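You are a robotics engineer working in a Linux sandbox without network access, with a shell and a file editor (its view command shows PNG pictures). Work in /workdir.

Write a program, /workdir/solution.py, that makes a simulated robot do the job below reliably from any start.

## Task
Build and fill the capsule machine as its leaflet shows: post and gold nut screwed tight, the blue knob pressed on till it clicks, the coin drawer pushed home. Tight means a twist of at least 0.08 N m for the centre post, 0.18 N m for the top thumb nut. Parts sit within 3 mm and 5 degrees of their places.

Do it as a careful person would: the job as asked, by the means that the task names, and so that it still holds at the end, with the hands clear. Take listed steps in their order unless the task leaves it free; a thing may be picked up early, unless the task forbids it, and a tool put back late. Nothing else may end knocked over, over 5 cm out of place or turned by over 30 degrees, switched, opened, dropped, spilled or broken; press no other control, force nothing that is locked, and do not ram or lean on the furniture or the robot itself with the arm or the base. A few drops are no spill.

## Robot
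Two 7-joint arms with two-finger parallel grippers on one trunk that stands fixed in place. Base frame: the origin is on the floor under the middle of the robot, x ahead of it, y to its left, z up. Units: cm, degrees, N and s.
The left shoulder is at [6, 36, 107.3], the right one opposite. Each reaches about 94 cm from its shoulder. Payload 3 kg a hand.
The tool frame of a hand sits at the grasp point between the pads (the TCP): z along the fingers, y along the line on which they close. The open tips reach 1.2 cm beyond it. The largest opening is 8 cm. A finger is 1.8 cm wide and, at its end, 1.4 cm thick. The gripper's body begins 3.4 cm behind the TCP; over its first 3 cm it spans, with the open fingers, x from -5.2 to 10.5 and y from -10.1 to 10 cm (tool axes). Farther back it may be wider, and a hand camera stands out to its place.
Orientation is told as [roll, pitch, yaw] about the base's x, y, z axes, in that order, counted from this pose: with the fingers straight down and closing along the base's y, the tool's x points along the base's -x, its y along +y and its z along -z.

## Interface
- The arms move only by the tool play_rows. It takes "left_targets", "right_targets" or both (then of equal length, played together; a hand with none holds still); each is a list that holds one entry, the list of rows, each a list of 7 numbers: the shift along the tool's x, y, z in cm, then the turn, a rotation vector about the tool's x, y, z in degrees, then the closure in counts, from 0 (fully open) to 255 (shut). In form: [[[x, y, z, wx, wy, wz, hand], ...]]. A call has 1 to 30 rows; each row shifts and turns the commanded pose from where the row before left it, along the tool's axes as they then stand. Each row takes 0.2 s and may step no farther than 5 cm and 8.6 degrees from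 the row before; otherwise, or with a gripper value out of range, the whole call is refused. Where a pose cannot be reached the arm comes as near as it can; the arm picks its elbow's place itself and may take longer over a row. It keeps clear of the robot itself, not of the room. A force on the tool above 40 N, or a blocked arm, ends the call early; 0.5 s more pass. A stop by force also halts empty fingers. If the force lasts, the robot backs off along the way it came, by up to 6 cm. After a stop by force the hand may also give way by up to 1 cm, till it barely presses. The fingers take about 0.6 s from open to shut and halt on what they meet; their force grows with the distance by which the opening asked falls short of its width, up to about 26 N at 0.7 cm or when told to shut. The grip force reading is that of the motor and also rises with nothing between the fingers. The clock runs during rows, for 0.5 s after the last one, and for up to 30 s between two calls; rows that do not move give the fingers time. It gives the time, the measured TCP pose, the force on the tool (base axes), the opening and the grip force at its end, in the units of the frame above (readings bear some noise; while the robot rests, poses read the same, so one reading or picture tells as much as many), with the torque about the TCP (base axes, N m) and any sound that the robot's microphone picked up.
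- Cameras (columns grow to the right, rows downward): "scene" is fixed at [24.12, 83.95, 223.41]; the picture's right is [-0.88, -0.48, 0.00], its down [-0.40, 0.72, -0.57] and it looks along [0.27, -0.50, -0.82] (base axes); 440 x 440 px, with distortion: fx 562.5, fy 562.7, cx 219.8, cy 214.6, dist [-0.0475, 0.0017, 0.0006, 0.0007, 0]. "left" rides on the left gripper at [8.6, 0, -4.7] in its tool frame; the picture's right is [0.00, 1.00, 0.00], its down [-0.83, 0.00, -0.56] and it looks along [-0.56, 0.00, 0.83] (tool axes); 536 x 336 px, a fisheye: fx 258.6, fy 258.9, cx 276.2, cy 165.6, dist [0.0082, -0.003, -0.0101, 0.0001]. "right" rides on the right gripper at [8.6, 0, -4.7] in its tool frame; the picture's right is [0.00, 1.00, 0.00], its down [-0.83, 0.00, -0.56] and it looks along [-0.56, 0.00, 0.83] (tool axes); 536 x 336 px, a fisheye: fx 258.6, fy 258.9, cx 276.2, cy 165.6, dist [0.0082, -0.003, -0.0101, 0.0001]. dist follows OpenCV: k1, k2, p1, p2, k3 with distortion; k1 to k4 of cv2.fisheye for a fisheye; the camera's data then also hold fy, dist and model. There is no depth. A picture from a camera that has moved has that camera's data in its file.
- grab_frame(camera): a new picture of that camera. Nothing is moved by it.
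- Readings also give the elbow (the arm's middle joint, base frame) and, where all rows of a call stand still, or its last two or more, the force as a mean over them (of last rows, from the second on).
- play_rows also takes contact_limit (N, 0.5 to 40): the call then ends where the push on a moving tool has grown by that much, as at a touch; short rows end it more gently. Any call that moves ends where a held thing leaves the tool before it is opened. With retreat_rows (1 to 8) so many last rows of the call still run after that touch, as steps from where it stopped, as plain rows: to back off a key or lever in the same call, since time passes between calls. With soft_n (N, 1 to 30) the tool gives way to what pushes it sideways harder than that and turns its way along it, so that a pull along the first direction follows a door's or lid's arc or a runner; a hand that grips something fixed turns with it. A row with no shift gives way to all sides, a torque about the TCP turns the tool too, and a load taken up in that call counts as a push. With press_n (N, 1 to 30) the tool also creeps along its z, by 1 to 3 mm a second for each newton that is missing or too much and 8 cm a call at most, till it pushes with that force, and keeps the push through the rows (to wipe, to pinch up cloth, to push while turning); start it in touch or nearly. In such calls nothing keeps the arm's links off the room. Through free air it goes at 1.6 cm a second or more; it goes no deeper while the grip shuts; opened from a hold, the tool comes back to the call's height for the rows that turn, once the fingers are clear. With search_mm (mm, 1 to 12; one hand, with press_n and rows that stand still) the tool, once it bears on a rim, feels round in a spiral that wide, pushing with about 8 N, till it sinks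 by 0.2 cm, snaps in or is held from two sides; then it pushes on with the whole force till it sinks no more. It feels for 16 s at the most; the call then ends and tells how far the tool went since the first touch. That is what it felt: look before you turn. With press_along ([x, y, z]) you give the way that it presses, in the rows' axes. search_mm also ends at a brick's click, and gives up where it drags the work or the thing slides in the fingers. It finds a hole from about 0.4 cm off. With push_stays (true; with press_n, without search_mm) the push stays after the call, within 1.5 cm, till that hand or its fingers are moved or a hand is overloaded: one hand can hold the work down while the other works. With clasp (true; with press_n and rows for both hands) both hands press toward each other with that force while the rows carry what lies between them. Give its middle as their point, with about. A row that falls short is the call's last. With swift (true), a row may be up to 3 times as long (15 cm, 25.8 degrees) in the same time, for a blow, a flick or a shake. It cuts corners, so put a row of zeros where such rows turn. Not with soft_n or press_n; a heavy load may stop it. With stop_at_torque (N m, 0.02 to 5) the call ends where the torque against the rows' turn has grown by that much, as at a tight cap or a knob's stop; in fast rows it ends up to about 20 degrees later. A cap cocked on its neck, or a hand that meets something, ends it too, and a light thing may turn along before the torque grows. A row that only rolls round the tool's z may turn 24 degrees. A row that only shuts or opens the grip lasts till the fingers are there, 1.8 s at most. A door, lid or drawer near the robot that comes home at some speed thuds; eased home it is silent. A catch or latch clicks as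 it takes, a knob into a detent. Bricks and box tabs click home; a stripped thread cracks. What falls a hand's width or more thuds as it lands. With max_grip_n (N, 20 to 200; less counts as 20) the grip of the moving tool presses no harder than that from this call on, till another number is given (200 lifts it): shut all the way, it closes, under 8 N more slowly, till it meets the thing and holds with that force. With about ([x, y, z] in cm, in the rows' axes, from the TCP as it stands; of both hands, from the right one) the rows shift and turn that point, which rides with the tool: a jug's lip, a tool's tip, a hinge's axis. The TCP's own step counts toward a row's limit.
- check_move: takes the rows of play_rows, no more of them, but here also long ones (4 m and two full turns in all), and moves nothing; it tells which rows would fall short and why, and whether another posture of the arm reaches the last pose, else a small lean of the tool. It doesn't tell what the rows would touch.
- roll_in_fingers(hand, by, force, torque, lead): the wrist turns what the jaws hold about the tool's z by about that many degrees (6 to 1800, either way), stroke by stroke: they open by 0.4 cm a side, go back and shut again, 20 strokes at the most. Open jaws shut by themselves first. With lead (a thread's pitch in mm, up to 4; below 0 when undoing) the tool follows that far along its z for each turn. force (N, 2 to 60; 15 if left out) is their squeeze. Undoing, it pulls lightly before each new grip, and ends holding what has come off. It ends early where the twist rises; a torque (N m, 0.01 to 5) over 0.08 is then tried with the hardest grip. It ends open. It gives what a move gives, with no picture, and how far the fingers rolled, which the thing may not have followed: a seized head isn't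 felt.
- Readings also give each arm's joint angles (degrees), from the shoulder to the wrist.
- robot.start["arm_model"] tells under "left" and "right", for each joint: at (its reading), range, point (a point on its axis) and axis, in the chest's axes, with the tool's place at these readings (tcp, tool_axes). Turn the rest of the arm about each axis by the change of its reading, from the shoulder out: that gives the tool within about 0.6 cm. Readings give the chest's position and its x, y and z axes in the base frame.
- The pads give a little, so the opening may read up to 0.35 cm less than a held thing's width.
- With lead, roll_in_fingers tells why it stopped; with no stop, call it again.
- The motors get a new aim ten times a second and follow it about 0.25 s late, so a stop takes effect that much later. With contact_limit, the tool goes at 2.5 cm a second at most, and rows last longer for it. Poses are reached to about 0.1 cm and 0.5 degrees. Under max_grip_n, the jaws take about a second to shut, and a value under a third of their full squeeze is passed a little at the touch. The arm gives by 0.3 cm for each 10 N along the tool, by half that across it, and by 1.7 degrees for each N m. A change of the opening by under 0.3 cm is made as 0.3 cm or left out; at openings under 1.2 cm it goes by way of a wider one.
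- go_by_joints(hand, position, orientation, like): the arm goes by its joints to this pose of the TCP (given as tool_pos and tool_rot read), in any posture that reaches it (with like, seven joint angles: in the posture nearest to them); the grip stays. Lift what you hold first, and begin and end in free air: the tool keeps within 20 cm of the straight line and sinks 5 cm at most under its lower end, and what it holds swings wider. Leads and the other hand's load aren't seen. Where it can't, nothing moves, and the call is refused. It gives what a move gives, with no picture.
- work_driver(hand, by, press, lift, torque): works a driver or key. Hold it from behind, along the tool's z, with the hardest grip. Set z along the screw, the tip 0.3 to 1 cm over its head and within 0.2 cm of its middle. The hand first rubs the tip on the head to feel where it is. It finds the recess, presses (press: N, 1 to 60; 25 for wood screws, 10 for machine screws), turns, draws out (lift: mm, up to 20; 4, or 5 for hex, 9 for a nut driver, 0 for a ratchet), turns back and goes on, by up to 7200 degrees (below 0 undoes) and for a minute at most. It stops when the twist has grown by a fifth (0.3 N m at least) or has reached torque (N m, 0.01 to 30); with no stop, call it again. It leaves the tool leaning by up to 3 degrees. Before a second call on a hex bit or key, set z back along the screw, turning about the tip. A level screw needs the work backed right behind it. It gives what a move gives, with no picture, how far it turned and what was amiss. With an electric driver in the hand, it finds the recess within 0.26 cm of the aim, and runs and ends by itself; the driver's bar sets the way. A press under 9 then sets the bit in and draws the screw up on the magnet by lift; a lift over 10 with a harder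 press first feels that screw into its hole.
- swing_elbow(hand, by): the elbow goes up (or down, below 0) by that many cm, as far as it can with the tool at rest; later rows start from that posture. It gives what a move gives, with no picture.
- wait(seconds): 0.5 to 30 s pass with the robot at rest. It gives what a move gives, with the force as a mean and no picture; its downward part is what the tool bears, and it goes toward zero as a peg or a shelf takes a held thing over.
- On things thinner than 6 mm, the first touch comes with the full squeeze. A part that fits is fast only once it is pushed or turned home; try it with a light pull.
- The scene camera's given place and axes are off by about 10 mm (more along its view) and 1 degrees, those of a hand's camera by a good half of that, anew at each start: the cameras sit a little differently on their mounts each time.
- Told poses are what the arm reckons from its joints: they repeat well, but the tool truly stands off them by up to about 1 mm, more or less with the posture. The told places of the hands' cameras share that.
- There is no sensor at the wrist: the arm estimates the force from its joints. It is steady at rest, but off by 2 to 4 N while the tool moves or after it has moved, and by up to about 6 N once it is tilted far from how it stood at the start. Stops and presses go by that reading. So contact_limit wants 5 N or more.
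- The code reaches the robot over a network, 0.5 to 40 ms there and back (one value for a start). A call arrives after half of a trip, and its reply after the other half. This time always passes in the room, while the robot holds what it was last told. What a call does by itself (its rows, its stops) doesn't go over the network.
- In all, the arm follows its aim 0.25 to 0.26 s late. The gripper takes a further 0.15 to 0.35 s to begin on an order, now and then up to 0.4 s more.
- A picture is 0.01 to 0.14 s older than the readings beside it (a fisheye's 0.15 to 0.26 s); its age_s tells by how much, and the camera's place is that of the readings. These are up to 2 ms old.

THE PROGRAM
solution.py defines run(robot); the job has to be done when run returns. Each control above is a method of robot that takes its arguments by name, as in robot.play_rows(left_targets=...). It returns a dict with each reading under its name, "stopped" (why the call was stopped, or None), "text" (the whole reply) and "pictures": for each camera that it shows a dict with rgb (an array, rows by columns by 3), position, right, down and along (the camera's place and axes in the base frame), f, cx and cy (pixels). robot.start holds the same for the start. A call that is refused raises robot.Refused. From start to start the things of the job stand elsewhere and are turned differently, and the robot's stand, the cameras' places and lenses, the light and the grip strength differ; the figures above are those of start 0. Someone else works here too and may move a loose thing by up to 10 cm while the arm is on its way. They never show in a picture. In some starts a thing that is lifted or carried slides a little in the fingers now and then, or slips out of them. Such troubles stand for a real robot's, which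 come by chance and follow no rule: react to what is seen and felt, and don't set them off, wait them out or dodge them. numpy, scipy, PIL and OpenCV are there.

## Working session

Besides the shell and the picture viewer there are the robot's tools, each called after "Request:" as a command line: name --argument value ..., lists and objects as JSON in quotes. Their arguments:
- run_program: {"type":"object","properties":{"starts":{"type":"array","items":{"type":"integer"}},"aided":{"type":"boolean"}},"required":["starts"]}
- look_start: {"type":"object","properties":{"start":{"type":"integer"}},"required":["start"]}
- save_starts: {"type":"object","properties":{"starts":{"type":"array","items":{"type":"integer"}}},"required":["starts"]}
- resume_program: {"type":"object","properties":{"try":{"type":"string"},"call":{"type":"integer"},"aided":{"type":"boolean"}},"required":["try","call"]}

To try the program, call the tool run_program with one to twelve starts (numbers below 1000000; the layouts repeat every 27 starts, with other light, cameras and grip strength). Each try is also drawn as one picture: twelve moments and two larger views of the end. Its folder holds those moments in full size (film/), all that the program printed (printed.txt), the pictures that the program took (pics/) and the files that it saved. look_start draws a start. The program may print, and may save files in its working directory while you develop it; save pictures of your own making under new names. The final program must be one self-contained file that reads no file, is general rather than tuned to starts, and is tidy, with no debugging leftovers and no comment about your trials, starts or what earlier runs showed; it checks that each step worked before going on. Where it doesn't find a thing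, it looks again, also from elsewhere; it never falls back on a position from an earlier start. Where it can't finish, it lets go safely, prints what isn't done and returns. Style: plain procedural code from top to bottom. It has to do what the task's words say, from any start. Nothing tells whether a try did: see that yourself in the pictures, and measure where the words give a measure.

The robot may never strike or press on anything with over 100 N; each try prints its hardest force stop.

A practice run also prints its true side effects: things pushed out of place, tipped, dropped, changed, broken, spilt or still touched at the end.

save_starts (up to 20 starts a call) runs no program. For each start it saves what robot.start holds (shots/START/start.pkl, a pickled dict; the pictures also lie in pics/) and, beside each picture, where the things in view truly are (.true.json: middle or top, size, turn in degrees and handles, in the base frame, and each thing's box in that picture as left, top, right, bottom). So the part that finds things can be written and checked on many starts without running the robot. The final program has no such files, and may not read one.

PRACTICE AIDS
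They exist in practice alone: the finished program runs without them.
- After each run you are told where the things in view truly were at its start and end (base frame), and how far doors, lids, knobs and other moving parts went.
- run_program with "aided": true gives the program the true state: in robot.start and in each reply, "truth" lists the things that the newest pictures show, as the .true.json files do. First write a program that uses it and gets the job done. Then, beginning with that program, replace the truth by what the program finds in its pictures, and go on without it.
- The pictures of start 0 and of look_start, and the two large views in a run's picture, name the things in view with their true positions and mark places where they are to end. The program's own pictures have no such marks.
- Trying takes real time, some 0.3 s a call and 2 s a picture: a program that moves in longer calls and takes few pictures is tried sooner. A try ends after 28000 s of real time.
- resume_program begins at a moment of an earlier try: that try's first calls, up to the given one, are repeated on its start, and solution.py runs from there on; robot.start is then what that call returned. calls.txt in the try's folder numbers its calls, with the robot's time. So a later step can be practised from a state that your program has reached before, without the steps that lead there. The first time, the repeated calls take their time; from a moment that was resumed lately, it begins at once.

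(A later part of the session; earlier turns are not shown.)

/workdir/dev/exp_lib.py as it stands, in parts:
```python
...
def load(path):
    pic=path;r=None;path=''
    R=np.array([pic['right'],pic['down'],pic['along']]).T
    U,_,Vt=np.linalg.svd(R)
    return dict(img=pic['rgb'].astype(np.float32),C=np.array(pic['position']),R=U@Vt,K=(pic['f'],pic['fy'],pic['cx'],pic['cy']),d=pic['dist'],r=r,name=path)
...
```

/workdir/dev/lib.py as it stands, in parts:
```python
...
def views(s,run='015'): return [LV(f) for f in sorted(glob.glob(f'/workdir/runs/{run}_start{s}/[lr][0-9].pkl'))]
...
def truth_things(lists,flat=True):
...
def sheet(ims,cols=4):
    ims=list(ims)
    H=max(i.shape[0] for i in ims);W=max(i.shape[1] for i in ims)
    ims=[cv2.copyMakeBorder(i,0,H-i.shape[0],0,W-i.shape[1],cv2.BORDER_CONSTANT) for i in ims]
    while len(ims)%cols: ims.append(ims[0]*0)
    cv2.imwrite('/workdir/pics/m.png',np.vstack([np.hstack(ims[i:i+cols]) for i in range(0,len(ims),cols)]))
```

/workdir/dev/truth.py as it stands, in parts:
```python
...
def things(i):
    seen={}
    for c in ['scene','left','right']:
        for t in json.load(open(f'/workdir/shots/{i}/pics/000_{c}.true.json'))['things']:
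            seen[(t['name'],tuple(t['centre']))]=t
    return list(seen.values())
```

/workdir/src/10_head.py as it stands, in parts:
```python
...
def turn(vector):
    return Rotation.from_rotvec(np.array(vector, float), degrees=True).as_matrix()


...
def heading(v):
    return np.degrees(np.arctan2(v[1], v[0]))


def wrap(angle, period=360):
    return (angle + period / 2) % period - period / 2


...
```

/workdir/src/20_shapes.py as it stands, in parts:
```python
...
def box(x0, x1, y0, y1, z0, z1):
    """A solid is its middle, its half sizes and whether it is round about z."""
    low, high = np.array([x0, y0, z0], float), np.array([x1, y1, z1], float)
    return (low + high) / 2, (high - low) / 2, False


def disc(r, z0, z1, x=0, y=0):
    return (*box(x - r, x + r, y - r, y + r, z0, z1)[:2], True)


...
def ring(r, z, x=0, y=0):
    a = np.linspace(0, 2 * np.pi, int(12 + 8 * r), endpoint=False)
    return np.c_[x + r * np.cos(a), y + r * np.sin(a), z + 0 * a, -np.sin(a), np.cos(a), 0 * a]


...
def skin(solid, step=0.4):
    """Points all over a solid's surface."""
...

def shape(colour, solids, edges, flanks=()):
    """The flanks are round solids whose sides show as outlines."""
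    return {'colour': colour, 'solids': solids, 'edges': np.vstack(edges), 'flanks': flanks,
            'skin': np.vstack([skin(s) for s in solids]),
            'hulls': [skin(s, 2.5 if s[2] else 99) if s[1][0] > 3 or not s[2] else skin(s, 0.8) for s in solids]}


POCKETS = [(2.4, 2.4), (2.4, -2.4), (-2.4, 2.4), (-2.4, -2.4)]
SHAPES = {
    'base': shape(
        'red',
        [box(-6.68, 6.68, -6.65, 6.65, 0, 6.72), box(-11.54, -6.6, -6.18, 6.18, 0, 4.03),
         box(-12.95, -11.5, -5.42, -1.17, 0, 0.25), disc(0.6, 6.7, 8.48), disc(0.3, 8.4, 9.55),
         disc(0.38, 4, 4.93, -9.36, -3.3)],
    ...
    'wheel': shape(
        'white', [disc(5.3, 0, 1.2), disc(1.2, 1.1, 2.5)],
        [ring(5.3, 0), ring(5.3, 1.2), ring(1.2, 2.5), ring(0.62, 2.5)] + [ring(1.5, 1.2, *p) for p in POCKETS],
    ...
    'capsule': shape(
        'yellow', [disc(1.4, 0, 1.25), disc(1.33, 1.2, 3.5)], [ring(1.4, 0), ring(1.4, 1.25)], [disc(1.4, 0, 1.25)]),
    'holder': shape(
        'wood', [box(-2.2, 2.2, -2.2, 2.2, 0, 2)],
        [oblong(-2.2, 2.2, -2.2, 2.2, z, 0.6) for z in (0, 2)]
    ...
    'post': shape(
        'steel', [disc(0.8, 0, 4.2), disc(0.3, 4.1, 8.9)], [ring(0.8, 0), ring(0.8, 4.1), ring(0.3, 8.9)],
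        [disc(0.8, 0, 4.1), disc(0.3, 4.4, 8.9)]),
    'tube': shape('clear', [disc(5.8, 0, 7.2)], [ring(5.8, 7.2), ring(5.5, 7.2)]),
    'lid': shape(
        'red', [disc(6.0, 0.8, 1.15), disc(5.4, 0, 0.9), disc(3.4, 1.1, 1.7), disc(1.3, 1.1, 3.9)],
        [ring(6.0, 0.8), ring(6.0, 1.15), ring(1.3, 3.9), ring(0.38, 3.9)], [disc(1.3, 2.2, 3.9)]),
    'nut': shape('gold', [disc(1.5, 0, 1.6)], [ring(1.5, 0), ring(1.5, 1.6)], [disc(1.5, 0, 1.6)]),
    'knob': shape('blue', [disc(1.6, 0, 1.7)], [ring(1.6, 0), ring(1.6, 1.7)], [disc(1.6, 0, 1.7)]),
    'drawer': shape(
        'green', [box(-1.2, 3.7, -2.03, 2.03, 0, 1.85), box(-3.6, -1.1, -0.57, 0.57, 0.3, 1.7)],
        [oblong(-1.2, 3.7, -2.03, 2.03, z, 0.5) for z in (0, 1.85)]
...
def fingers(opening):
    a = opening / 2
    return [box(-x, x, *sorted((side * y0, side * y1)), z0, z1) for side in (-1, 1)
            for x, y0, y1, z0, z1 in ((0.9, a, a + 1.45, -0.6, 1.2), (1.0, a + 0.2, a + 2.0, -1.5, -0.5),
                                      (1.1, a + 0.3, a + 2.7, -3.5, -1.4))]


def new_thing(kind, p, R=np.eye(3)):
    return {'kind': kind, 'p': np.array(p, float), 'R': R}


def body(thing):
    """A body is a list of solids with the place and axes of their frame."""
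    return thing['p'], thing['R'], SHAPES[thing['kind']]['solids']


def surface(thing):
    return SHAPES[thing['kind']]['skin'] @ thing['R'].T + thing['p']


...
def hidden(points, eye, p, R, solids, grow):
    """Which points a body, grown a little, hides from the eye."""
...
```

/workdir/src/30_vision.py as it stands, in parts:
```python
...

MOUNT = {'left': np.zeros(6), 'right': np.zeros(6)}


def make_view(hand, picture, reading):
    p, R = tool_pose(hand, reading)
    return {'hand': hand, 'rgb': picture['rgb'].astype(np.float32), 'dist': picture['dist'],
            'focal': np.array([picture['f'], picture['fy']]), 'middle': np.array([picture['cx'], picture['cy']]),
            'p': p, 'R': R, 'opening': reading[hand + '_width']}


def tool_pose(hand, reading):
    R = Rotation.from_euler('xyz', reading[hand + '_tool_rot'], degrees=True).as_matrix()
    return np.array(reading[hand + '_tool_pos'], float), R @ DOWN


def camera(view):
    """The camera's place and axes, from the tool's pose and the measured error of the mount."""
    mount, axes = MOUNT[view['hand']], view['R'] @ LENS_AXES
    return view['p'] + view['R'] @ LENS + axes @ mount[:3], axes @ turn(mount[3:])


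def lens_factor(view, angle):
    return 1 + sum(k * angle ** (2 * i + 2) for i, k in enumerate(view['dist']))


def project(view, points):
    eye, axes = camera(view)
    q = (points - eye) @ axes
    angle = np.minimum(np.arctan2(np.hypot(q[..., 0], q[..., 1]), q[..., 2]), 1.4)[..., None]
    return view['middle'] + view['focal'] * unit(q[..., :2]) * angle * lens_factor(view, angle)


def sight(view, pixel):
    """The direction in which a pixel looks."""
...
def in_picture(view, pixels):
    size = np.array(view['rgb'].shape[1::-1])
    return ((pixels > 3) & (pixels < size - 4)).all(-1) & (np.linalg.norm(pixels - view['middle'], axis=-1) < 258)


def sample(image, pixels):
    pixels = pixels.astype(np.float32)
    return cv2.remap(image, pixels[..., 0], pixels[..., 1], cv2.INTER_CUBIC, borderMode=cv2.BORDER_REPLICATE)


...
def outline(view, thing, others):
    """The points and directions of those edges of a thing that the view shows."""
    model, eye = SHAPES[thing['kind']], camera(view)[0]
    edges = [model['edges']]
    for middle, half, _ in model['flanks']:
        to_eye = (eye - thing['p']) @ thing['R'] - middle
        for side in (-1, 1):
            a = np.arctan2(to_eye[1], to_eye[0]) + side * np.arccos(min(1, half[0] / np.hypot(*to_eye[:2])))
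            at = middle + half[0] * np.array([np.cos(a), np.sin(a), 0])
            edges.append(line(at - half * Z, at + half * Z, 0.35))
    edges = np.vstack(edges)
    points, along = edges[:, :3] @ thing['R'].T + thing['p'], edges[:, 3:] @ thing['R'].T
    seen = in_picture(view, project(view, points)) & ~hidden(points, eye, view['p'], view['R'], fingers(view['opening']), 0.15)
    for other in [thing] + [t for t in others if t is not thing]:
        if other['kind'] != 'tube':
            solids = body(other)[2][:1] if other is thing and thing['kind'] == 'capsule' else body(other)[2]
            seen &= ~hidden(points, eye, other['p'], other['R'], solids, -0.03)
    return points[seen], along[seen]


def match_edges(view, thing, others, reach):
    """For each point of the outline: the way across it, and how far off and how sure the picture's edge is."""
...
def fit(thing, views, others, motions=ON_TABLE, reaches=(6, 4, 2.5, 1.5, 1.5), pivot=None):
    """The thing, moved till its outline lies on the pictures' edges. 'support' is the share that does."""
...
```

View /workdir/pics/m.png

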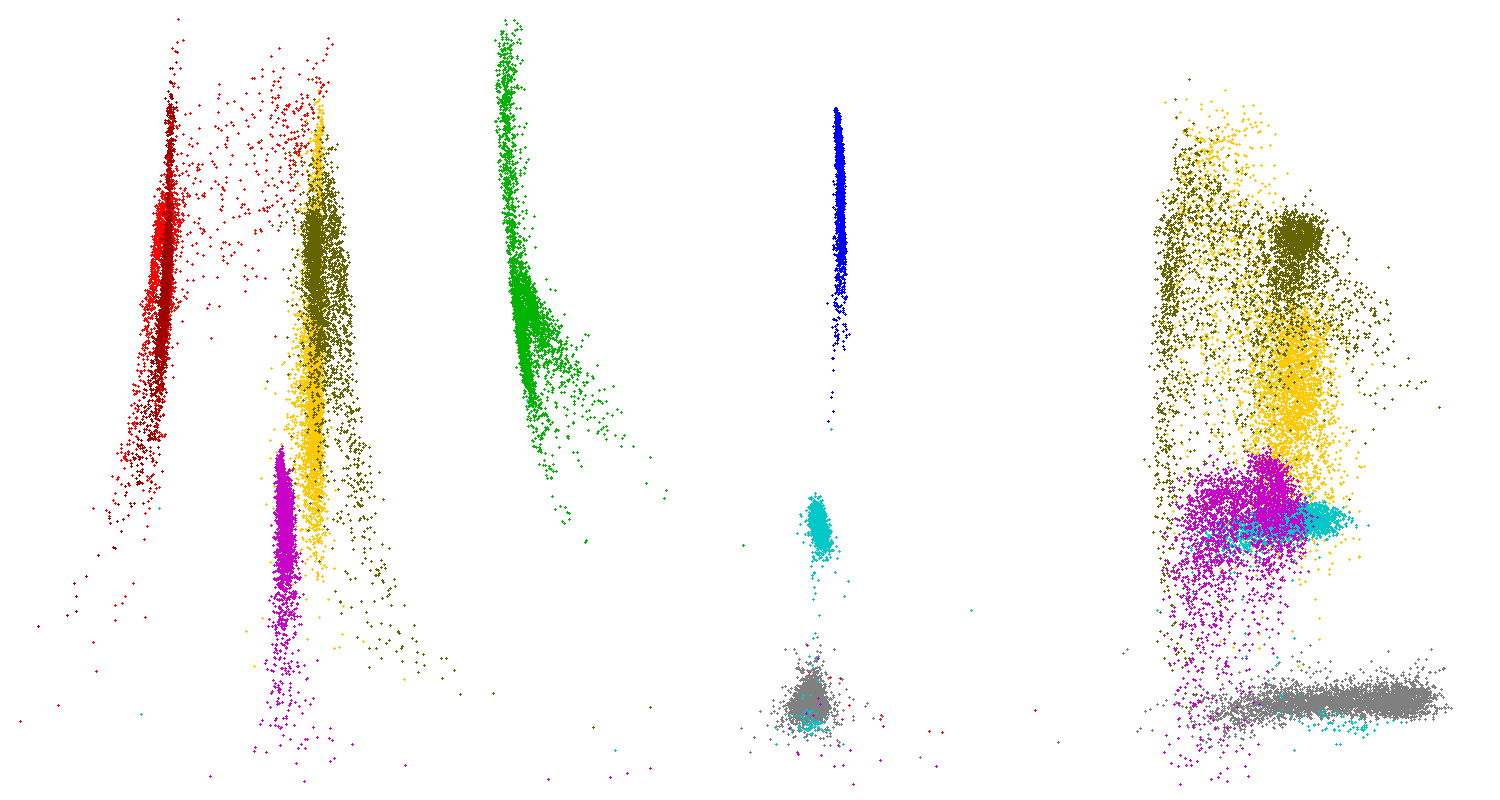

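```bash
cd /workdir; python - <<'EOF'
s=open('src/20_shapes.py').read()
a=s.index('def shape(');b=s.index('POCKETS =')
s=s[:a]+'''def shape(colour, period, solids, edges, flanks=(), clear=()):
    """period: the turn after which it looks the same, 0 if round; flanks: round solids with outlines of their own."""
    return {'colour': colour, 'period': period, 'solids': solids, 'edges': np.vstack(edges), 'flanks': flanks,
            'skin': np.vstack([skin(s) for s in [*solids, *clear]]), 'clear': list(clear),
            'hulls': [skin(s, s[1][0] / 2 if s[2] else 99) for s in solids]}


'''+s[b:]
s=s.replace("'red',\n        [box(-6.68","'red', 360,\n        [box(-6.68").replace("'white', [","'white', 90, [")
s=s.replace("'yellow', [disc(1.4, 0, 1.25), disc(1.33, 1.2, 3.5)], [ring(1.4, 0), ring(1.4, 1.25)], [disc(1.4, 0, 1.25)])","'yellow', 0, [disc(1.4, 0, 1.25)], [ring(1.4, 0), ring(1.4, 1.25)], [disc(1.4, 0, 1.25)],\n        [disc(1.33, 1.2, 2.8), disc(1.0, 2.7, 3.5)])")
s=s.replace("'wood', [","'wood', 90, [").replace("'steel', [","'grey', 0, [").replace("'red', [disc(6.0","'red', 0, [disc(6.0").replace("'gold', [","'yellow', 0, [").replace("'blue', [","'blue', 0, [").replace("'green', [","'green', 360, [").replace("'white', 90","'grey', 90")
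s=s.replace("shape('clear', [disc(5.8, 0, 7.2)], [ring(5.8, 7.2), ring(5.5, 7.2)])","shape(None, 0, [], [ring(5.8, 7.2), ring(5.5, 7.2)], clear=[disc(5.8, 0, 7.2)])")
s=s.replace('''    return thing['p'], thing['R'], SHAPES[thing['kind']]['solids']''','''    model = SHAPES[thing['kind']]
    return thing['p'], thing['R'], model['solids'] + model['clear']''')
open('src/20_shapes.py','w').write(s)
s=open('src/30_vision.py').read()
a=s.index("    for other in [thing] + [t for t in others if t is not thing]:");b=s.index("    return points[seen]")
s=s[:a]+'''    for other in [thing, *others]:
        seen &= ~hidden(points, eye, other['p'], other['R'], SHAPES[other['kind']]['solids'], -0.03)
'''+s[b:]
a=s.index("MOUNT =");b=s.index("def tool_pose")
s=s[:a]+'''MOUNT = {'left': np.zeros(6), 'right': np.zeros(6)}
BALANCE = {}
TABLE = {'left': 74.0, 'right': 74.0}
COLOURS = {'red': (-20, 15, 0.35, 1), 'wood': (22, 39, 0.25, 0.6), 'yellow': (39, 75, 0.33, 1),
           'green': (85, 155, 0.3, 1), 'table': (190, 230, 0.15, 0.42), 'blue': (208, 240, 0.5, 1),
           'grey': (-60, 300, 0, 0.13)}


def make_view(hand, picture, reading):
    """A picture with its pose and colour masks. A camera's first one sets its white balance by the blue table."""
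    rgb = picture['rgb'].astype(np.float32)
    smooth = cv2.GaussianBlur(rgb, (0, 0), 0.8)
    if hand not in BALANCE:
        lit = smooth[smooth.sum(2) > 120]
        order = np.argsort(lit[:, 2] / (lit[:, 0] + 1))
        BALANCE[hand] = np.float32([101, 119, 138]) / np.median(lit[order[len(lit) * 80 // 100:len(lit) * 95 // 100]], 0)
    hue, strength, light = cv2.split(cv2.cvtColor(smooth * BALANCE[hand], cv2.COLOR_RGB2HSV))
    hue = (hue + 60) % 360 - 60
    masks = {name: (hue >= h0) & (hue <= h1) & (strength >= s0) & (strength <= s1) & (light > 20)
             for name, (h0, h1, s0, s1) in COLOURS.items()}
    p, R = tool_pose(hand, reading)
    return {'hand': hand, 'rgb': rgb, 'masks': masks, 'strength': strength, 'dist': picture['dist'],
            'focal': np.array([picture['f'], picture['fy']]), 'middle': np.array([picture['cx'], picture['cy']]),
            'p': p, 'R': R, 'opening': reading[hand + '_width']}


'''+s[b:]
open('src/30_vision.py','w').write(s)
EOF
cat > src/40_find.py <<'EOF'
# ---------------------------------------------------------------- finding things

def cover(view, p, R, hulls):
    """The pixels that convex clouds of points cover."""
    mask = np.zeros(view['rgb'].shape[:2], np.uint8)
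    for hull in hulls:
        corners = cv2.convexHull(np.round(project(view, hull @ R.T + p) * 16).astype(np.int32))
        cv2.fillConvexPoly(mask, corners, 1, shift=4)
    return mask


def silhouette(view, thing):
    return cover(view, thing['p'], thing['R'], SHAPES[thing['kind']]['hulls'])


def grown(mask, pixels):
    return cv2.dilate(mask.astype(np.uint8), np.ones((2 * pixels + 1, 2 * pixels + 1), np.uint8))


def open_pixels(view, others):
    """The pixels that show neither the fingers nor any of the other things."""
    taken = grown(cover(view, view['p'], view['R'], [skin(s, 1.5) for s in fingers(view['opening'])]), 3)
    for other in others:
        taken |= grown(silhouette(view, other), 1)
    rows, columns = np.indices(taken.shape)
    return (in_picture(view, np.dstack([columns, rows])) & (taken == 0)).astype(np.uint8)


def colour_counts(view, thing, free):
    """How many of its pixels have the thing's colour, and how many would if nothing around it had."""
    inside = silhouette(view, thing) & free
    coloured = view['masks'][SHAPES[thing['kind']]['colour']] & free
    area = cv2.countNonZero(inside)
    around = grown(inside, int(2 + 0.1 * area ** 0.5))
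    return np.array([cv2.countNonZero(inside & coloured), cv2.countNonZero(inside | around & coloured)])


def colour_match(views, thing, frees):
    counts = sum(colour_counts(view, thing, free) for view, free in zip(views, frees))
    return counts[0] / (counts[1] + 20)


def middle_of(mask):
    m = cv2.moments(mask, True)
    return np.array([m['m10'], m['m01']]) / m['m00'] if m['m00'] else None


def on_level(view, pixel, z):
    eye, ray = camera(view)[0], sight(view, pixel)
    return eye + ray * (z - eye[2]) / min(ray[2], -0.05)


def lay_on_blob(view, thing, blob, free):
    """Slides a thing over the table till its silhouette's middle lies on the blob's."""
    z = surface(thing)[:, 2].mean()
    for _ in range(4):
        inside = silhouette(view, thing) & free
        near = grown(inside, int(3 + 0.15 * cv2.countNonZero(inside) ** 0.5))
        here, there = middle_of(inside), middle_of(blob & near)
        if here is None or there is None:
            break
        thing = {**thing, 'p': thing['p'] + (on_level(view, there, z) - on_level(view, here, z)) * (X + Y)}
    return thing


def edge_match(view, thing, others):
    _, _, offset, weight = match_edges(view, thing, others, 4)
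    return (weight * np.exp(-offset ** 2 / 6)).sum() / max(len(weight), 10)


def within_reach(p):
    return p[0] > 35 and min(np.linalg.norm((p - s)[:2]) for s in SHOULDER.values()) < 94


def find_all(kind, views, others):
    """Every place where the views show a thing of this kind standing on the table, the best match first."""
    model, found = SHAPES[kind], []
    frees = [open_pixels(view, others) for view in views]
    for view, free in zip(views, frees):
        table = TABLE[view['hand']]
        count, labels, stats, middles = cv2.connectedComponentsWithStats(view['masks'][model['colour']] & free)
        for i in range(1, count):
            area = stats[i, cv2.CC_STAT_AREA]
            middle = on_level(view, middles[i], table + model['skin'][:, 2].mean()) * (X + Y) + table * Z
            if area < 40 or not within_reach(middle) or any(np.linalg.norm(t['p'] - middle) < 1.5 for t in found):
                continue
            if not 0.35 < area / (cv2.countNonZero(silhouette(view, new_thing(kind, middle)) & free) + 1) < 2.2:
                continue
            blob = (labels == i).astype(np.uint8)
            guesses = [lay_on_blob(view, new_thing(kind, middle, turn(yaw * Z)), blob, free)
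                       for yaw in range(0, max(model['period'], 1), 10)]
            guess = max(guesses, key=lambda t: colour_match([view], t, [free]) + edge_match(view, t, others))
            thing = fit(guess, views, others, reaches=(8, 6, 4, 2.5, 1.5, 1.5))
            thing['match'] = colour_match(views, thing, frees)
            if thing['match'] > 0.55 and thing['support'] > 0.35:
                found.append(thing)
    found.sort(key=lambda t: -t['match'] - t['support'])
    return [t for i, t in enumerate(found) if all(np.linalg.norm(t['p'] - u['p']) > 2 for u in found[:i])]


def from_above(view, image, z, cell):
    """An image redrawn on a level grid over the working area, and that grid's points."""
    x, y = np.meshgrid(np.arange(40, 112, cell), np.arange(-55, 65, cell), indexing='ij')
    points = np.dstack([x, y, np.full_like(x, z)])
    pixels = project(view, points)
    return sample(image.astype(np.float32), pixels) * in_picture(view, pixels), points


def find_tube(views, others):
    """The clear tube shows only as the thin bright ring of its rim."""
    cell = 0.15
    radii = np.hypot(*np.mgrid[-42:43, -42:43]) * cell
    rim = np.float32(np.abs(radii - 5.65) < 0.15)
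    total, count = 0, 0
    for view in views:
        z = TABLE[view['hand']] + 7.2
        light, points = from_above(view, view['rgb'].mean(2), z, cell)
        plain = (view['masks']['table'] | view['masks']['grey']) & open_pixels(view, others)
        usable = 1 - grown(from_above(view, plain, z, cell)[0] < 0.5, 4)
        ridge = np.clip(cv2.GaussianBlur(light, (0, 0), 0.8) - cv2.GaussianBlur(light, (0, 0), 2.5), -1.5, 1.5)
        total = total + cv2.filter2D(ridge * usable, -1, rim / rim.sum())
        count = count + cv2.filter2D(np.float32(usable), -1, rim / rim.sum())
    merit = total / np.sqrt(count + 0.3)
    best = np.unravel_index(merit.argmax(), merit.shape)
    tube = fit(new_thing('tube', points[best] - 7.2 * Z), views, others, reaches=(2.5, 2, 1.5))
    return [{**tube, 'match': merit[best]}] if merit[best] > 0.45 and within_reach(tube['p']) else []


def find_clutter(views, things, height=12.5):
    """Points that wall in whatever else stands on the table: its height can't be seen, so it counts as tall."""
    bare, other = 0, 0
    for view in views:
        free, table = open_pixels(view, things), TABLE[view['hand']]
        seen, points = from_above(view, view['masks']['table'] & free, table, 0.5)
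        bare = bare + (seen > 0.5)
        other = other + (from_above(view, ~view['masks']['table'] & free, table, 0.5)[0] > 0.5)
    top = cv2.morphologyEx(np.uint8(bare > other), cv2.MORPH_OPEN, np.ones((7, 7), np.uint8))
    cv2.fillConvexPoly(top, cv2.convexHull(cv2.findNonZero(top)), 1)
    clutter = np.uint8((other > 1) & (bare <= 0.1 * other)) & cv2.erode(top, np.ones((5, 5), np.uint8))
    clutter = cv2.morphologyEx(clutter, cv2.MORPH_OPEN, np.ones((5, 5), np.uint8))
    walls = points[clutter > cv2.erode(clutter, np.ones((3, 3), np.uint8))]
    roof = points[::2, ::2][clutter[::2, ::2] > 0] + height * Z
    return np.vstack([roof] + [walls + h * Z for h in np.linspace(0.5, height, 13)])


EOF
cat > /workdir/dev/t6.py <<'EOF'
exec(open('/workdir/dev/lib.py').read())
M=pickle.load(open('/workdir/dev/mounts.pkl','rb'))
ims=[]
for s in range(1,13):
    BALANCE.clear();st=pickle.load(open(f'/workdir/runs/015_start{s}/start.pkl','rb'))
    S0=[make_view(h,st['pictures'][h],st) for h in MOUNT]
    V=views(s);T=truth_things([v['truth'] for v in V])
    def err(t):
        c=[u for u in T if u['kind']==t['kind'] or {u['kind'],t['kind']}=={'nut','capsule'}] or [u for u in T if u['kind']=='post']
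        u=min(c,key=lambda u:np.linalg.norm(u['p']-t['p']));per=SHAPES[t['kind']]['period']
        return '%s %.2f%s (%.2f %.2f)'%(u['kind'][:4],np.linalg.norm((u['p']-t['p'])[:2]),' %.0f'%wrap(heading(t['R'][:,0])-heading(u['R'][:,0]),per) if per else '',t['match'],t['support'])
    t0=time.time()
    for h in MOUNT: MOUNT[h]=np.zeros(6)
    print(s,'first',[[err(t) for t in find_all('base',[v],[])] for v in S0],round(time.time()-t0,1))
    MOUNT.update(M[s]);known=[]
    W=[V[i] for i in (2,5,6,7,8,11,14,15)]
    for k in 'base lid wheel drawer knob holder capsule tube'.split():
        t0=time.time()
        f=find_tube(W,known) if k=='tube' else find_all(k,W,known)
        ex=''
        if k=='capsule': ex=[round(float(np.median(np.concatenate([v['strength'][(silhouette(v,t)&open_pixels(v,known))>0] for v in W]))),2) for t in f]
        print('   ',[err(t) for t in f],ex,round(time.time()-t0,1))
        known+=f[:5 if k=='capsule' else 1]
        if k=='holder' and f: known.append(new_thing('post',f[0]['p']+0.5*Z))
    C=find_clutter(V,known);im=np.zeros((360,600,3),np.uint8)
    for t in known:
        for q in surface(t)[::5]: im[int((112-q[0])*5),int((65-q[1])*5)]=(0,255,0)
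    for q in C: im[int((111.9-q[0])*5),int((64.9-q[1])*5)]=(255,255,255)
    ims.append(im)
sheet(ims,3)
EOF
python dev/t6.py
```

```text
1 first [['base 0.29 0 (0.79 0.79)'], ['base 0.95 -0 (0.87 0.85)']] 0.5
    ['base 0.06 -0 (0.88 0.62)']  2.6
    ['lid 0.08 (0.97 0.79)']  0.2
    ['whee 0.10 -0 (0.98 0.73)']  0.9
    ['draw 0.11 -0 (0.95 0.73)']  0.5
    ['knob 0.20 (0.89 0.71)']  0.1
    ['hold 0.13 0 (0.71 0.89)', 'hold 10.11 33 (0.63 0.39)']  0.3
    ['caps 0.07 (0.78 0.75)', 'caps 0.04 (0.74 0.77)', 'nut 0.12 (0.82 0.67)', 'caps 0.02 (0.74 0.73)', 'caps 0.04 (0.67 0.77)'] [0.53, 0.56, 0.69, 0.54, 0.54] 1.2
    ['tube 0.12 (2.51 0.93)']  1.2
2 first [['base 0.23 0 (0.81 0.87)'], ['base 1.06 -0 (0.79 0.91)']] 0.5
    ['base 0.03 -0 (0.88 0.84)']  2.6
    ['lid 0.08 (0.98 0.93)']  0.2
    ['whee 0.09 -0 (0.98 0.87)']  2.0
    ['draw 0.06 -0 (0.95 0.84)']  0.5
    ['knob 0.09 (0.88 0.72)']  0.1
    ['hold 0.13 1 (0.71 0.90)', 'hold 11.07 -29 (0.66 0.47)', 'hold 15.14 22 (0.55 0.38)']  0.4
    ['caps 0.05 (0.77 0.89)', 'caps 0.03 (0.76 0.90)', 'caps 0.03 (0.75 0.87)', 'caps 0.02 (0.76 0.86)', 'nut 0.10 (0.86 0.60)'] [0.52, 0.52, 0.54, 0.54, 0.7] 1.4
    ['tube 0.06 (1.78 0.84)']  1.1
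3 first [['base 1.37 0 (0.85 0.66)'], ['base 0.42 -1 (0.89 0.82)']] 0.5
    ['base 0.06 -0 (0.90 0.80)']  2.9
    ['lid 0.10 (0.98 0.88)']  0.2
    ['whee 0.02 -1 (0.98 0.83)']  1.4
    ['draw 0.07 0 (0.94 0.83)']  0.5
    ['knob 0.08 (0.89 0.63)']  0.1
    ['hold 0.09 0 (0.69 0.88)', 'hold 12.03 -23 (0.64 0.43)']  0.3
    ['caps 0.09 (0.74 0.85)', 'caps 0.07 (0.78 0.81)', 'caps 0.02 (0.71 0.84)', 'caps 0.09 (0.75 0.79)', 'nut 0.42 (0.79 0.58)'] [0.54, 0.55, 0.53, 0.57, 0.7] 1.0
    ['tube 0.05 (2.21 0.94)']  1.0
4 first [['base 0.52 0 (0.79 0.89)'], ['base 1.39 -1 (0.88 0.82)']] 0.5
    ['base 0.12 -0 (0.89 0.89)']  2.4
    ['lid 0.02 (0.98 0.86)']  0.1
    ['whee 0.05 -0 (0.98 0.90)']  1.0
    ['draw 0.06 -0 (0.94 0.79)']  0.5
    ['knob 0.07 (0.89 0.63)']  0.1
    ['hold 0.06 0 (0.71 0.91)', 'hold 10.92 14 (0.68 0.55)']  0.3
    ['caps 0.03 (0.75 0.84)', 'caps 0.04 (0.75 0.83)', 'caps 0.07 (0.76 0.81)', 'caps 0.07 (0.69 0.87)', 'nut 0.14 (0.82 0.58)'] [0.54, 0.55, 0.54, 0.53, 0.7] 1.0
    ['tube 0.06 (2.60 0.93)']  1.1
5 first [['base 1.63 0 (0.80 0.83)'], ['base 0.73 0 (0.87 0.58)']] 0.5
    ['base 0.06 0 (0.91 0.89)']  2.7
    ['lid 0.17 (0.98 0.85)']  0.2
    ['whee 0.05 0 (0.97 0.89)']  1.3
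    ['draw 0.10 -0 (0.94 0.79)']  0.5
    ['knob 0.09 (0.87 0.63)']  0.1
    ['hold 0.10 -0 (0.70 0.92)', 'hold 8.91 12 (0.70 0.54)']  0.3
    ['caps 0.17 (0.75 0.79)', 'caps 0.11 (0.73 0.73)', 'caps 0.06 (0.73 0.71)', 'caps 0.09 (0.73 0.70)', 'nut 0.40 (0.83 0.55)'] [0.51, 0.51, 0.49, 0.46, 0.67] 0.9
    ['tube 0.14 (2.49 0.92)']  1.1
6 first [['base 0.65 1 (0.81 0.80)'], ['base 0.69 0 (0.90 0.79)']] 0.5
    ['base 0.03 1 (0.90 0.72)']  2.8
    ['lid 0.07 (0.97 0.83)']  0.2
    ['whee 0.02 0 (0.98 0.88)']  1.3
    ['draw 0.05 0 (0.93 0.84)']  0.3
    ['knob 0.13 (0.88 0.76)']  0.1
    ['hold 0.04 0 (0.62 0.86)', 'hold 10.10 -10 (0.60 0.38)']  0.3
    ['caps 0.07 (0.78 0.87)', 'caps 0.10 (0.77 0.86)', 'caps 0.11 (0.77 0.85)', 'caps 0.12 (0.78 0.83)', 'nut 0.11 (0.83 0.55)'] [0.57, 0.55, 0.55, 0.53, 0.7] 1.2
    ['tube 0.03 (1.79 0.83)']  1.0
7 first [['base 0.51 -1 (0.83 0.79)'], ['base 0.16 -1 (0.85 0.85)']] 0.5
    ['base 0.04 -0 (0.90 0.80)']  2.8
    ['lid 0.07 (0.98 0.83)']  0.2
    ['whee 0.02 -0 (0.97 0.90)']  0.8
    ['draw 0.08 -0 (0.94 0.82)']  0.7
    ['knob 0.04 (0.87 0.72)']  0.1
    ['hold 15.70 -15 (0.63 0.39)']  0.4
    ['caps 0.07 (0.74 0.80)', 'caps 0.08 (0.76 0.72)', 'caps 0.03 (0.66 0.81)', 'nut 0.31 (0.84 0.55)', 'caps 0.02 (0.64 0.74)'] [0.47, 0.54, 0.52, 0.69, 0.53] 1.1
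    ['tube 0.06 (2.44 0.88)']  1.1
8 first [['base 2.83 -180 (0.67 0.47)'], ['base 0.41 1 (0.83 0.78)']] 0.5
    ['base 0.05 0 (0.90 0.81)']  2.5
    ['lid 0.04 (0.97 0.82)']  0.2
    ['whee 0.05 -0 (0.98 0.90)']  1.4
    ['draw 0.03 0 (0.95 0.83)']  0.3
    ['knob 0.08 (0.86 0.69)']  0.1
    ['hold 0.08 -0 (0.71 0.83)', 'hold 9.01 19 (0.64 0.37)']  0.3
    ['caps 0.05 (0.79 0.80)', 'caps 0.05 (0.69 0.90)', 'caps 0.07 (0.71 0.86)', 'caps 0.06 (0.66 0.84)', 'nut 0.07 (0.80 0.64)'] [0.54, 0.54, 0.55, 0.53, 0.71] 1.0
    ['tube 0.07 (1.60 0.82)']  1.1
9 first [['base 1.38 94 (0.64 0.39)'], ['base 0.30 -0 (0.89 0.73)']] 0.5
    ['base 0.03 0 (0.90 0.90)']  3.0
    ['lid 0.09 (0.97 0.90)']  0.2
    ['whee 0.09 -0 (0.98 0.93)']  1.5
    ['draw 0.07 -0 (0.94 0.81)']  0.5
    ['knob 0.12 (0.89 0.71)']  0.1
    ['hold 0.10 0 (0.70 0.92)', 'hold 10.82 8 (0.66 0.39)']  0.3
    ['caps 0.07 (0.75 0.85)', 'caps 0.04 (0.71 0.85)', 'caps 0.04 (0.70 0.84)', 'caps 0.12 (0.70 0.82)', 'nut 0.27 (0.86 0.63)'] [0.54, 0.53, 0.53, 0.55, 0.7] 1.0
    ['tube 0.07 (1.44 0.81)']  1.2
10 first [['base 0.39 0 (0.79 0.91)'], ['base 0.16 0 (0.84 0.80)']] 0.5
    ['base 0.03 -0 (0.89 0.86)']  2.6
    ['lid 0.08 (0.98 0.90)']  0.2
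    ['whee 0.03 -0 (0.98 0.89)']  1.6
    ['draw 0.07 -0 (0.93 0.81)']  0.5
    ['knob 0.09 (0.91 0.60)']  0.1
    ['hold 0.12 1 (0.62 0.81)', 'hold 9.27 -14 (0.65 0.51)']  0.3
    ['caps 0.10 (0.79 0.85)', 'caps 0.04 (0.73 0.82)', 'caps 0.03 (0.72 0.81)', 'caps 0.07 (0.66 0.84)', 'nut 0.19 (0.85 0.52)'] [0.55, 0.51, 0.53, 0.55, 0.7] 1.2
    ['tube 0.14 (1.57 0.85)']  1.1
11 first [['base 0.83 -0 (0.83 0.78)'], ['base 0.62 -1 (0.87 0.64)']] 0.5
    ['base 0.08 -0 (0.90 0.83)']  2.6
    ['lid 0.06 (0.98 0.87)']  0.2
    ['whee 0.05 -0 (0.97 0.83)']  1.0
    ['draw 0.11 0 (0.94 0.85)']  0.3
    ['knob 0.07 (0.88 0.73)']  0.1
    ['hold 0.09 -0 (0.69 0.88)', 'hold 7.89 -25 (0.65 0.42)']  0.2
    ['caps 0.03 (0.81 0.78)', 'caps 0.07 (0.79 0.78)', 'caps 0.04 (0.79 0.68)', 'caps 0.05 (0.73 0.64)', 'nut 0.16 (0.85 0.51)'] [0.56, 0.55, 0.51, 0.54, 0.7] 0.9
    ['tube 0.16 (1.96 0.84)']  1.1
12 first [[], ['base 0.62 0 (0.81 0.72)']] 0.5
    ['base 0.06 0 (0.89 0.86)']  2.5
    ['lid 0.08 (0.98 0.90)']  0.2
    ['whee 0.03 -0 (0.97 0.87)']  1.3
    ['draw 0.06 0 (0.93 0.78)']  0.5
    ['knob 0.06 (0.87 0.63)']  0.1
    ['hold 0.06 -0 (0.70 0.91)', 'hold 10.88 -2 (0.65 0.41)']  0.3
    ['caps 0.05 (0.76 0.80)', 'caps 0.06 (0.75 0.79)', 'caps 0.03 (0.72 0.79)', 'caps 0.04 (0.69 0.77)', 'nut 0.36 (0.75 0.61)'] [0.53, 0.54, 0.53, 0.54, 0.7] 1.1
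    ['tube 0.10 (1.86 0.83)']  1.1
```

View /workdir/pics/m.png

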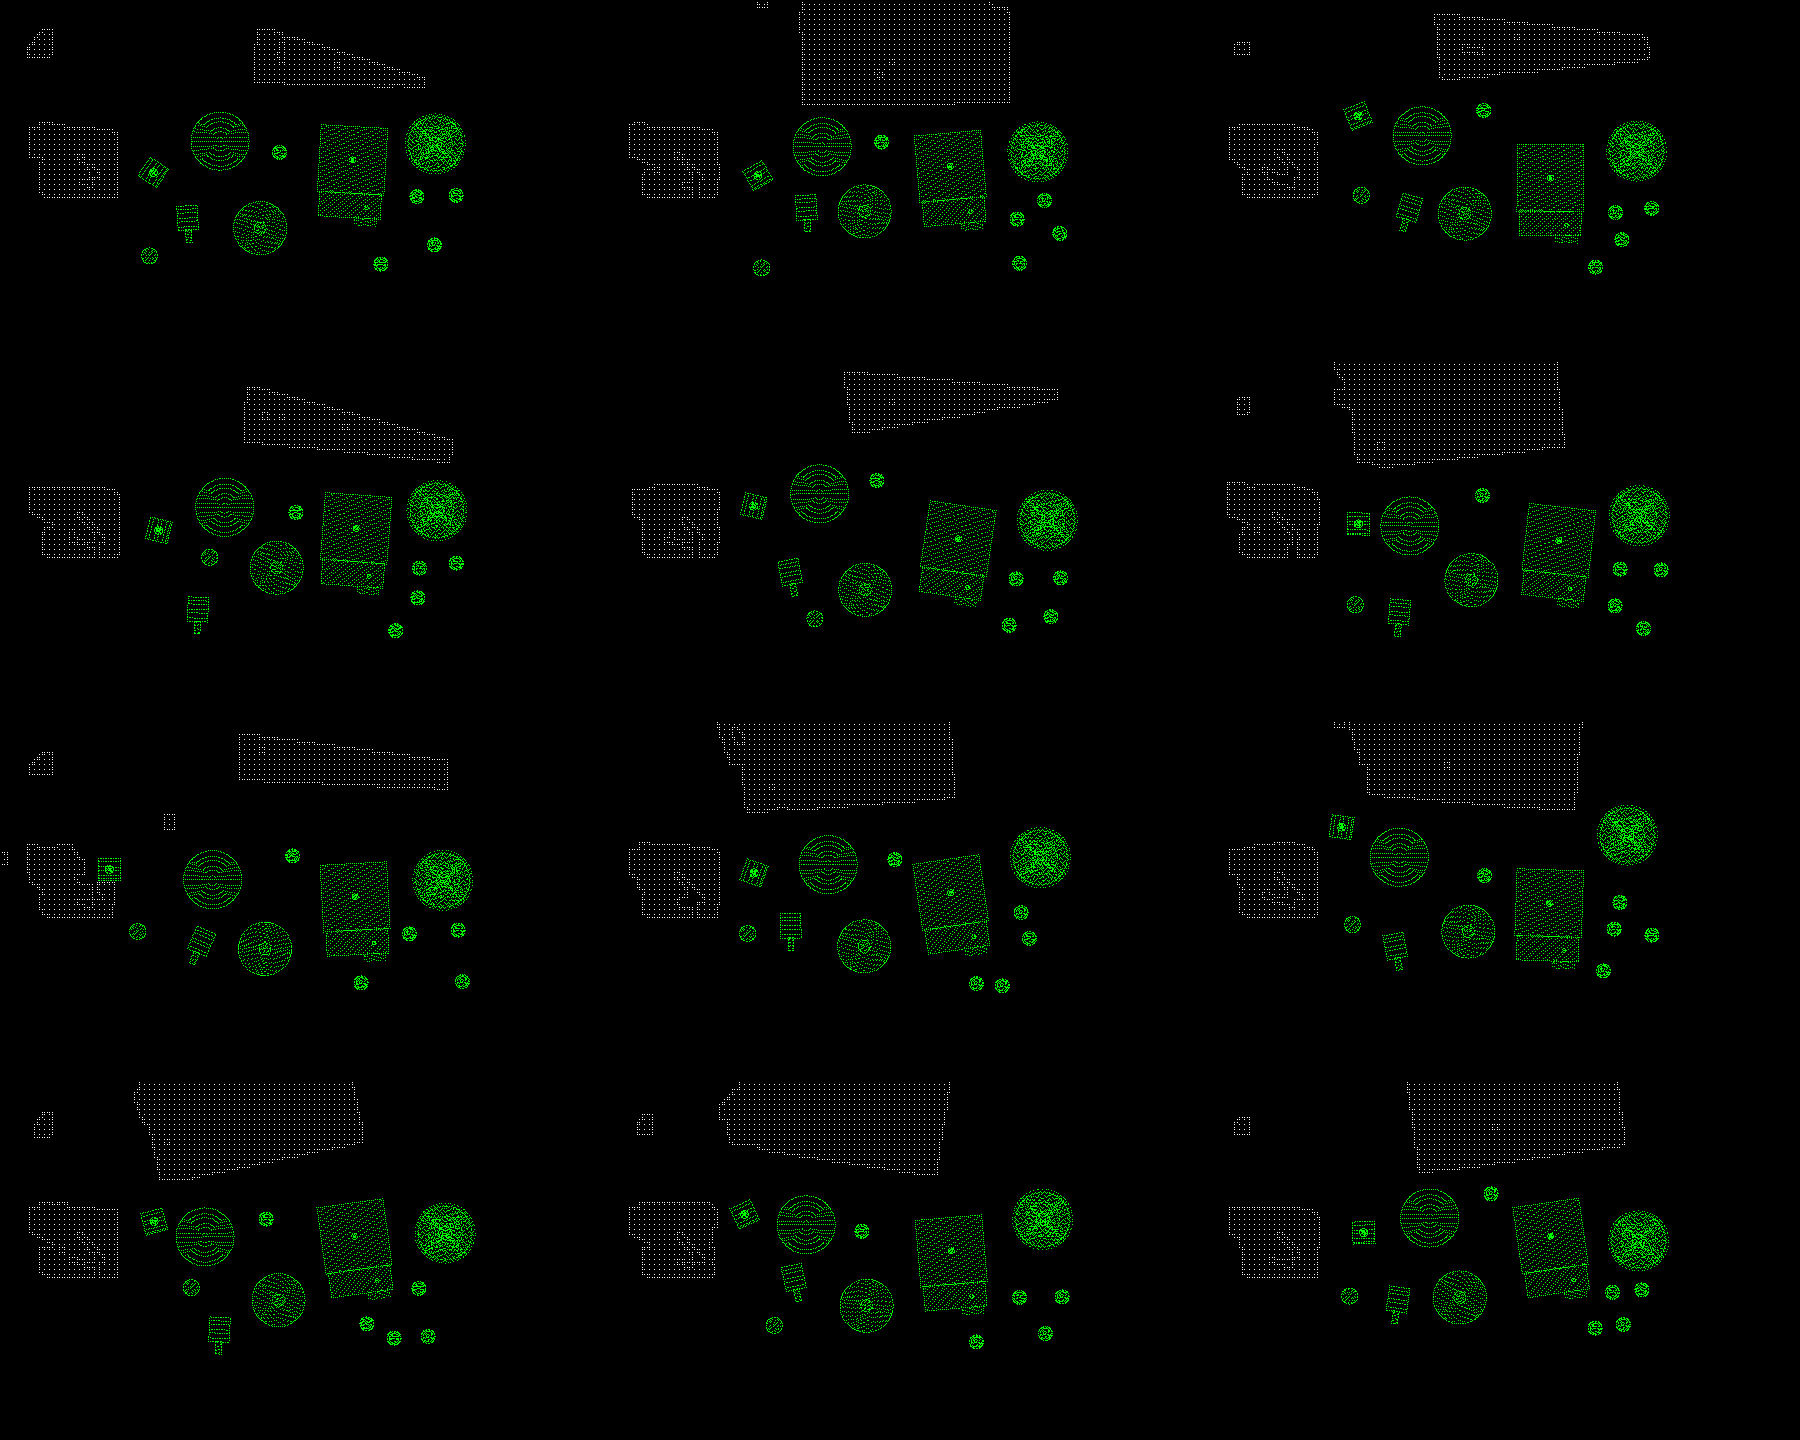

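```bash
cat > /workdir/dev/t7.py <<'EOF'
exec(open('/workdir/dev/lib.py').read())
st=pickle.load(open('/workdir/shots/0/start.pkl','rb'));A=st['arm_model']
for h in A:
    print(h,{k:v for k,v in A[h].items() if k!='joints'})
    for j in A[h]['joints']: print('  ',j)
def fk(h,q):
    J=A[h]['joints'];R=np.eye(3);t=np.zeros(3);P=[]
    for j,a in zip(J,q):
        pt=R@np.array(j['point'])+t;ax=R@np.array(j['axis']);P.append(pt+[0,0,107.3]);Q=turn(ax*(a-j['at']));R=Q@R;t=Q@(t-pt)+pt
    return P
fs=sorted(glob.glob('/workdir/runs/014_start0/[tnkw][0-9].pkl'))
for f in [f for f in fs if f[-6:-4] in 't2 t4 n2 n3 n5 k1 k2 w1 w2']+glob.glob('/workdir/runs/015_start1/[lr][1345].pkl'):
    r=pickle.load(open(f,'rb'))[1];h='right' if f[-6]=='r' else 'left';p,R=tool_pose(h,r);q=r[h+'_joint angles'];P=fk(h,q)
    az=heading(p-SHOULDER[h])
    print(f[-6:-4],p,'yaw-az %.0f tilt %.0f'%(wrap(heading(R[:,1])-90-az),np.degrees(np.arcsin(-R[2,0]))),np.array(q).round(),'elb',np.array(r[h+'_elbow']).round(),'wrist',(P[5]-p).round(),'%.1f'%np.linalg.norm(P[5]-SHOULDER[h]))
EOF
cd /workdir; python dev/t7.py
```

```text
left {'at': [6.46, -12.97, 5.83, 133.67, 1.5, 59.28, 11.38], 'range': [[-164.0, 164.0], [-99.0, 99.0], [-164.0, 164.0], [6.0, 174.0], [-164.0, 164.0], [-33.0, 179.0], [-209.0, 119.0]], 'point': [[6.0, 36.0, 0.0], [6.0, 36.0, 0.0], [-1.05, 36.8, 30.79], [6.8, 35.07, 32.64], [43.25, 27.51, 20.09], [43.25, 27.51, 20.09], [51.87, 25.78, 9.39]], 'axis': [[0.0, 0.0, -1.0], [0.1126, 0.9936, 0.0], [0.223, -0.0253, -0.9745], [0.2104, 0.9774, 0.0228], [-0.8425, 0.1694, 0.5113], [0.1973, 0.9803, 0.0003], [0.0004, -0.0004, 1.0]], 'slides': [False, False, False, False, False, False, False], 'tcp': [51.87, 25.78, -0.61], 'tool_axes': [[-1.0, 0.0, 0.0004], [0.0, 1.0, 0.0004], [-0.0004, 0.0004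, -1.0]]}Traceback (most recent call last):
  File "/workdir/dev/t7.py", line 5, in <module>
    for j in A[h]['joints']: print('  ',j)
             ~~~~^^^^^^^^^^
KeyError: 'joints'
```

```bash
cd /workdir; python - <<'EOF'
s=open('dev/t7.py').read()
s=s.replace("""    print(h,{k:v for k,v in A[h].items() if k!='joints'})
    for j in A[h]['joints']: print('  ',j)""","""    A[h]['joints']=[dict(at=a,point=p,axis=x) for a,p,x in zip(A[h]['at'],A[h]['point'],A[h]['axis'])];print(A[h]['range'],A[h]['axis'][0],A[h]['axis'][6])""")
open('dev/t7.py','w').write(s)
EOF
python dev/t7.py
```

```text
[[-164.0, 164.0], [-99.0, 99.0], [-164.0, 164.0], [6.0, 174.0], [-164.0, 164.0], [-33.0, 179.0], [-209.0, 119.0]] [0.0, 0.0, -1.0] [0.0004, -0.0004, 1.0]
[[-164.0, 164.0], [-99.0, 99.0], [-164.0, 164.0], [6.0, 174.0], [-164.0, 164.0], [-33.0, 179.0], [-209.0, 119.0]] [0.0, 0.0, 1.0] [0.0004, -0.0002, -1.0]
k1 [70.05 13.95 75.62] yaw-az -171 tilt -45 [  12.   48.    5.   97. -147.   12.  -31.] elb [ 34.  29. 122.] wrist [-8.  6. 20.] 59.1
k2 [62.78 -6.04 81.15] yaw-az -144 tilt -45 [ 36.  43.   2. 100. -95.  25. -58.] elb [ 28.  20. 125.] wrist [-11.   8.  18.] 57.7
n2 [88.86  8.28 75.59] yaw-az -180 tilt -40 [   1.   88.   36.   42.  -64.   20. -153.] elb [ 38.  30. 102.] wrist [-17.  10.  11.] 71.3
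n3 [72.08 -3.01 93.65] yaw-az -177 tilt -40 [  -5.   45.   38.   95.  -76.   17. -124.] elb [ 33.  33. 125.] wrist [-12.  14.  13.] 59.7
n5 [72.15 -2.93 98.98] yaw-az -97 tilt -1 [ 19.  48.  20.  60. -16.  74. -91.] elb [ 32.  24. 122.] wrist [-7.  5. 21.] 69.0
t2 [77.66 18.14 80.55] yaw-az -176 tilt -40 [  22.   52.  -19.   96.  -60.  -13. -111.] elb [ 34.  27. 121.] wrist [-14.  11.  14.] 59.5
t4 [69.47 -7.87 88.07] yaw-az -173 tilt -40 [  22.   45.    9.   93.  -65.    5. -118.] elb [ 32.  24. 124.] wrist [-11.  15.  13.] 60.5
w1 [64.14 26.14 76.16] yaw-az -161 tilt -45 [  11.   37.   -2.  117. -142.   21.  -20.] elb [ 31.  31. 128.] wrist [-9.  2. 21.] 50.8
w2 [53.74 -6.01 76.16] yaw-az -140 tilt -45 [  36.   42.    8.  111. -107.   33.  -42.] elb [ 27.  19. 126.] wrist [-10.   6.  19.] 53.6
r5 [ 68.12 -19.99  95.97] yaw-az 46 tilt -15 [ 13.  29.   5.  93. -13.  70. -37.] elb [ 28. -30. 131.] wrist [-5.  1. 22.] 60.4
l5 [68.04 13.99 95.97] yaw-az -41 tilt -15 [ 15.  33.   9.  87. -14.  73. -32.] elb [ 29.  29. 129.] wrist [-5. -1. 22.] 62.3
l3 [74.    1.93 93.17] yaw-az -78 tilt 0 [ 13.  50.  22.  67. -18.  67. -70.] elb [ 34.  27. 122.] wrist [-7.  5. 21.] 67.7
r1 [73.81 -1.89 93.1 ] yaw-az -79 tilt -0 [32. 48. -8. 68.  6. 65. 76.] elb [ 31. -22. 123.] wrist [-8. -4. 21.] 67.4
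l4 [70.7 -3.8 93.2] yaw-az -149 tilt -35 [  18.   38.   17.   94.  -60.   31. -103.] elb [ 30.  26. 127.] wrist [-13.   9.  16.] 60.1
l1 [69.56 -5.59 93.18] yaw-az 78 tilt 0 [34. 47. -2. 68.  1. 65. 78.] elb [ 30.  20. 123.] wrist [-7.  5. 21.] 67.5
r4 [73.18 -4.75 93.25] yaw-az 148 tilt -35 [  16.   34.   11.   99.  -57.   27. -102.] elb [ 29. -28. 129.] wrist [-14.  -7.  16.] 58.2
r3 [ 77.65 -10.52  93.14] yaw-az 79 tilt -0 [  9.  49.  16.  67. -14.  66. -72.] elb [ 34. -29. 122.] wrist [-8. -4. 21.] 67.7
```

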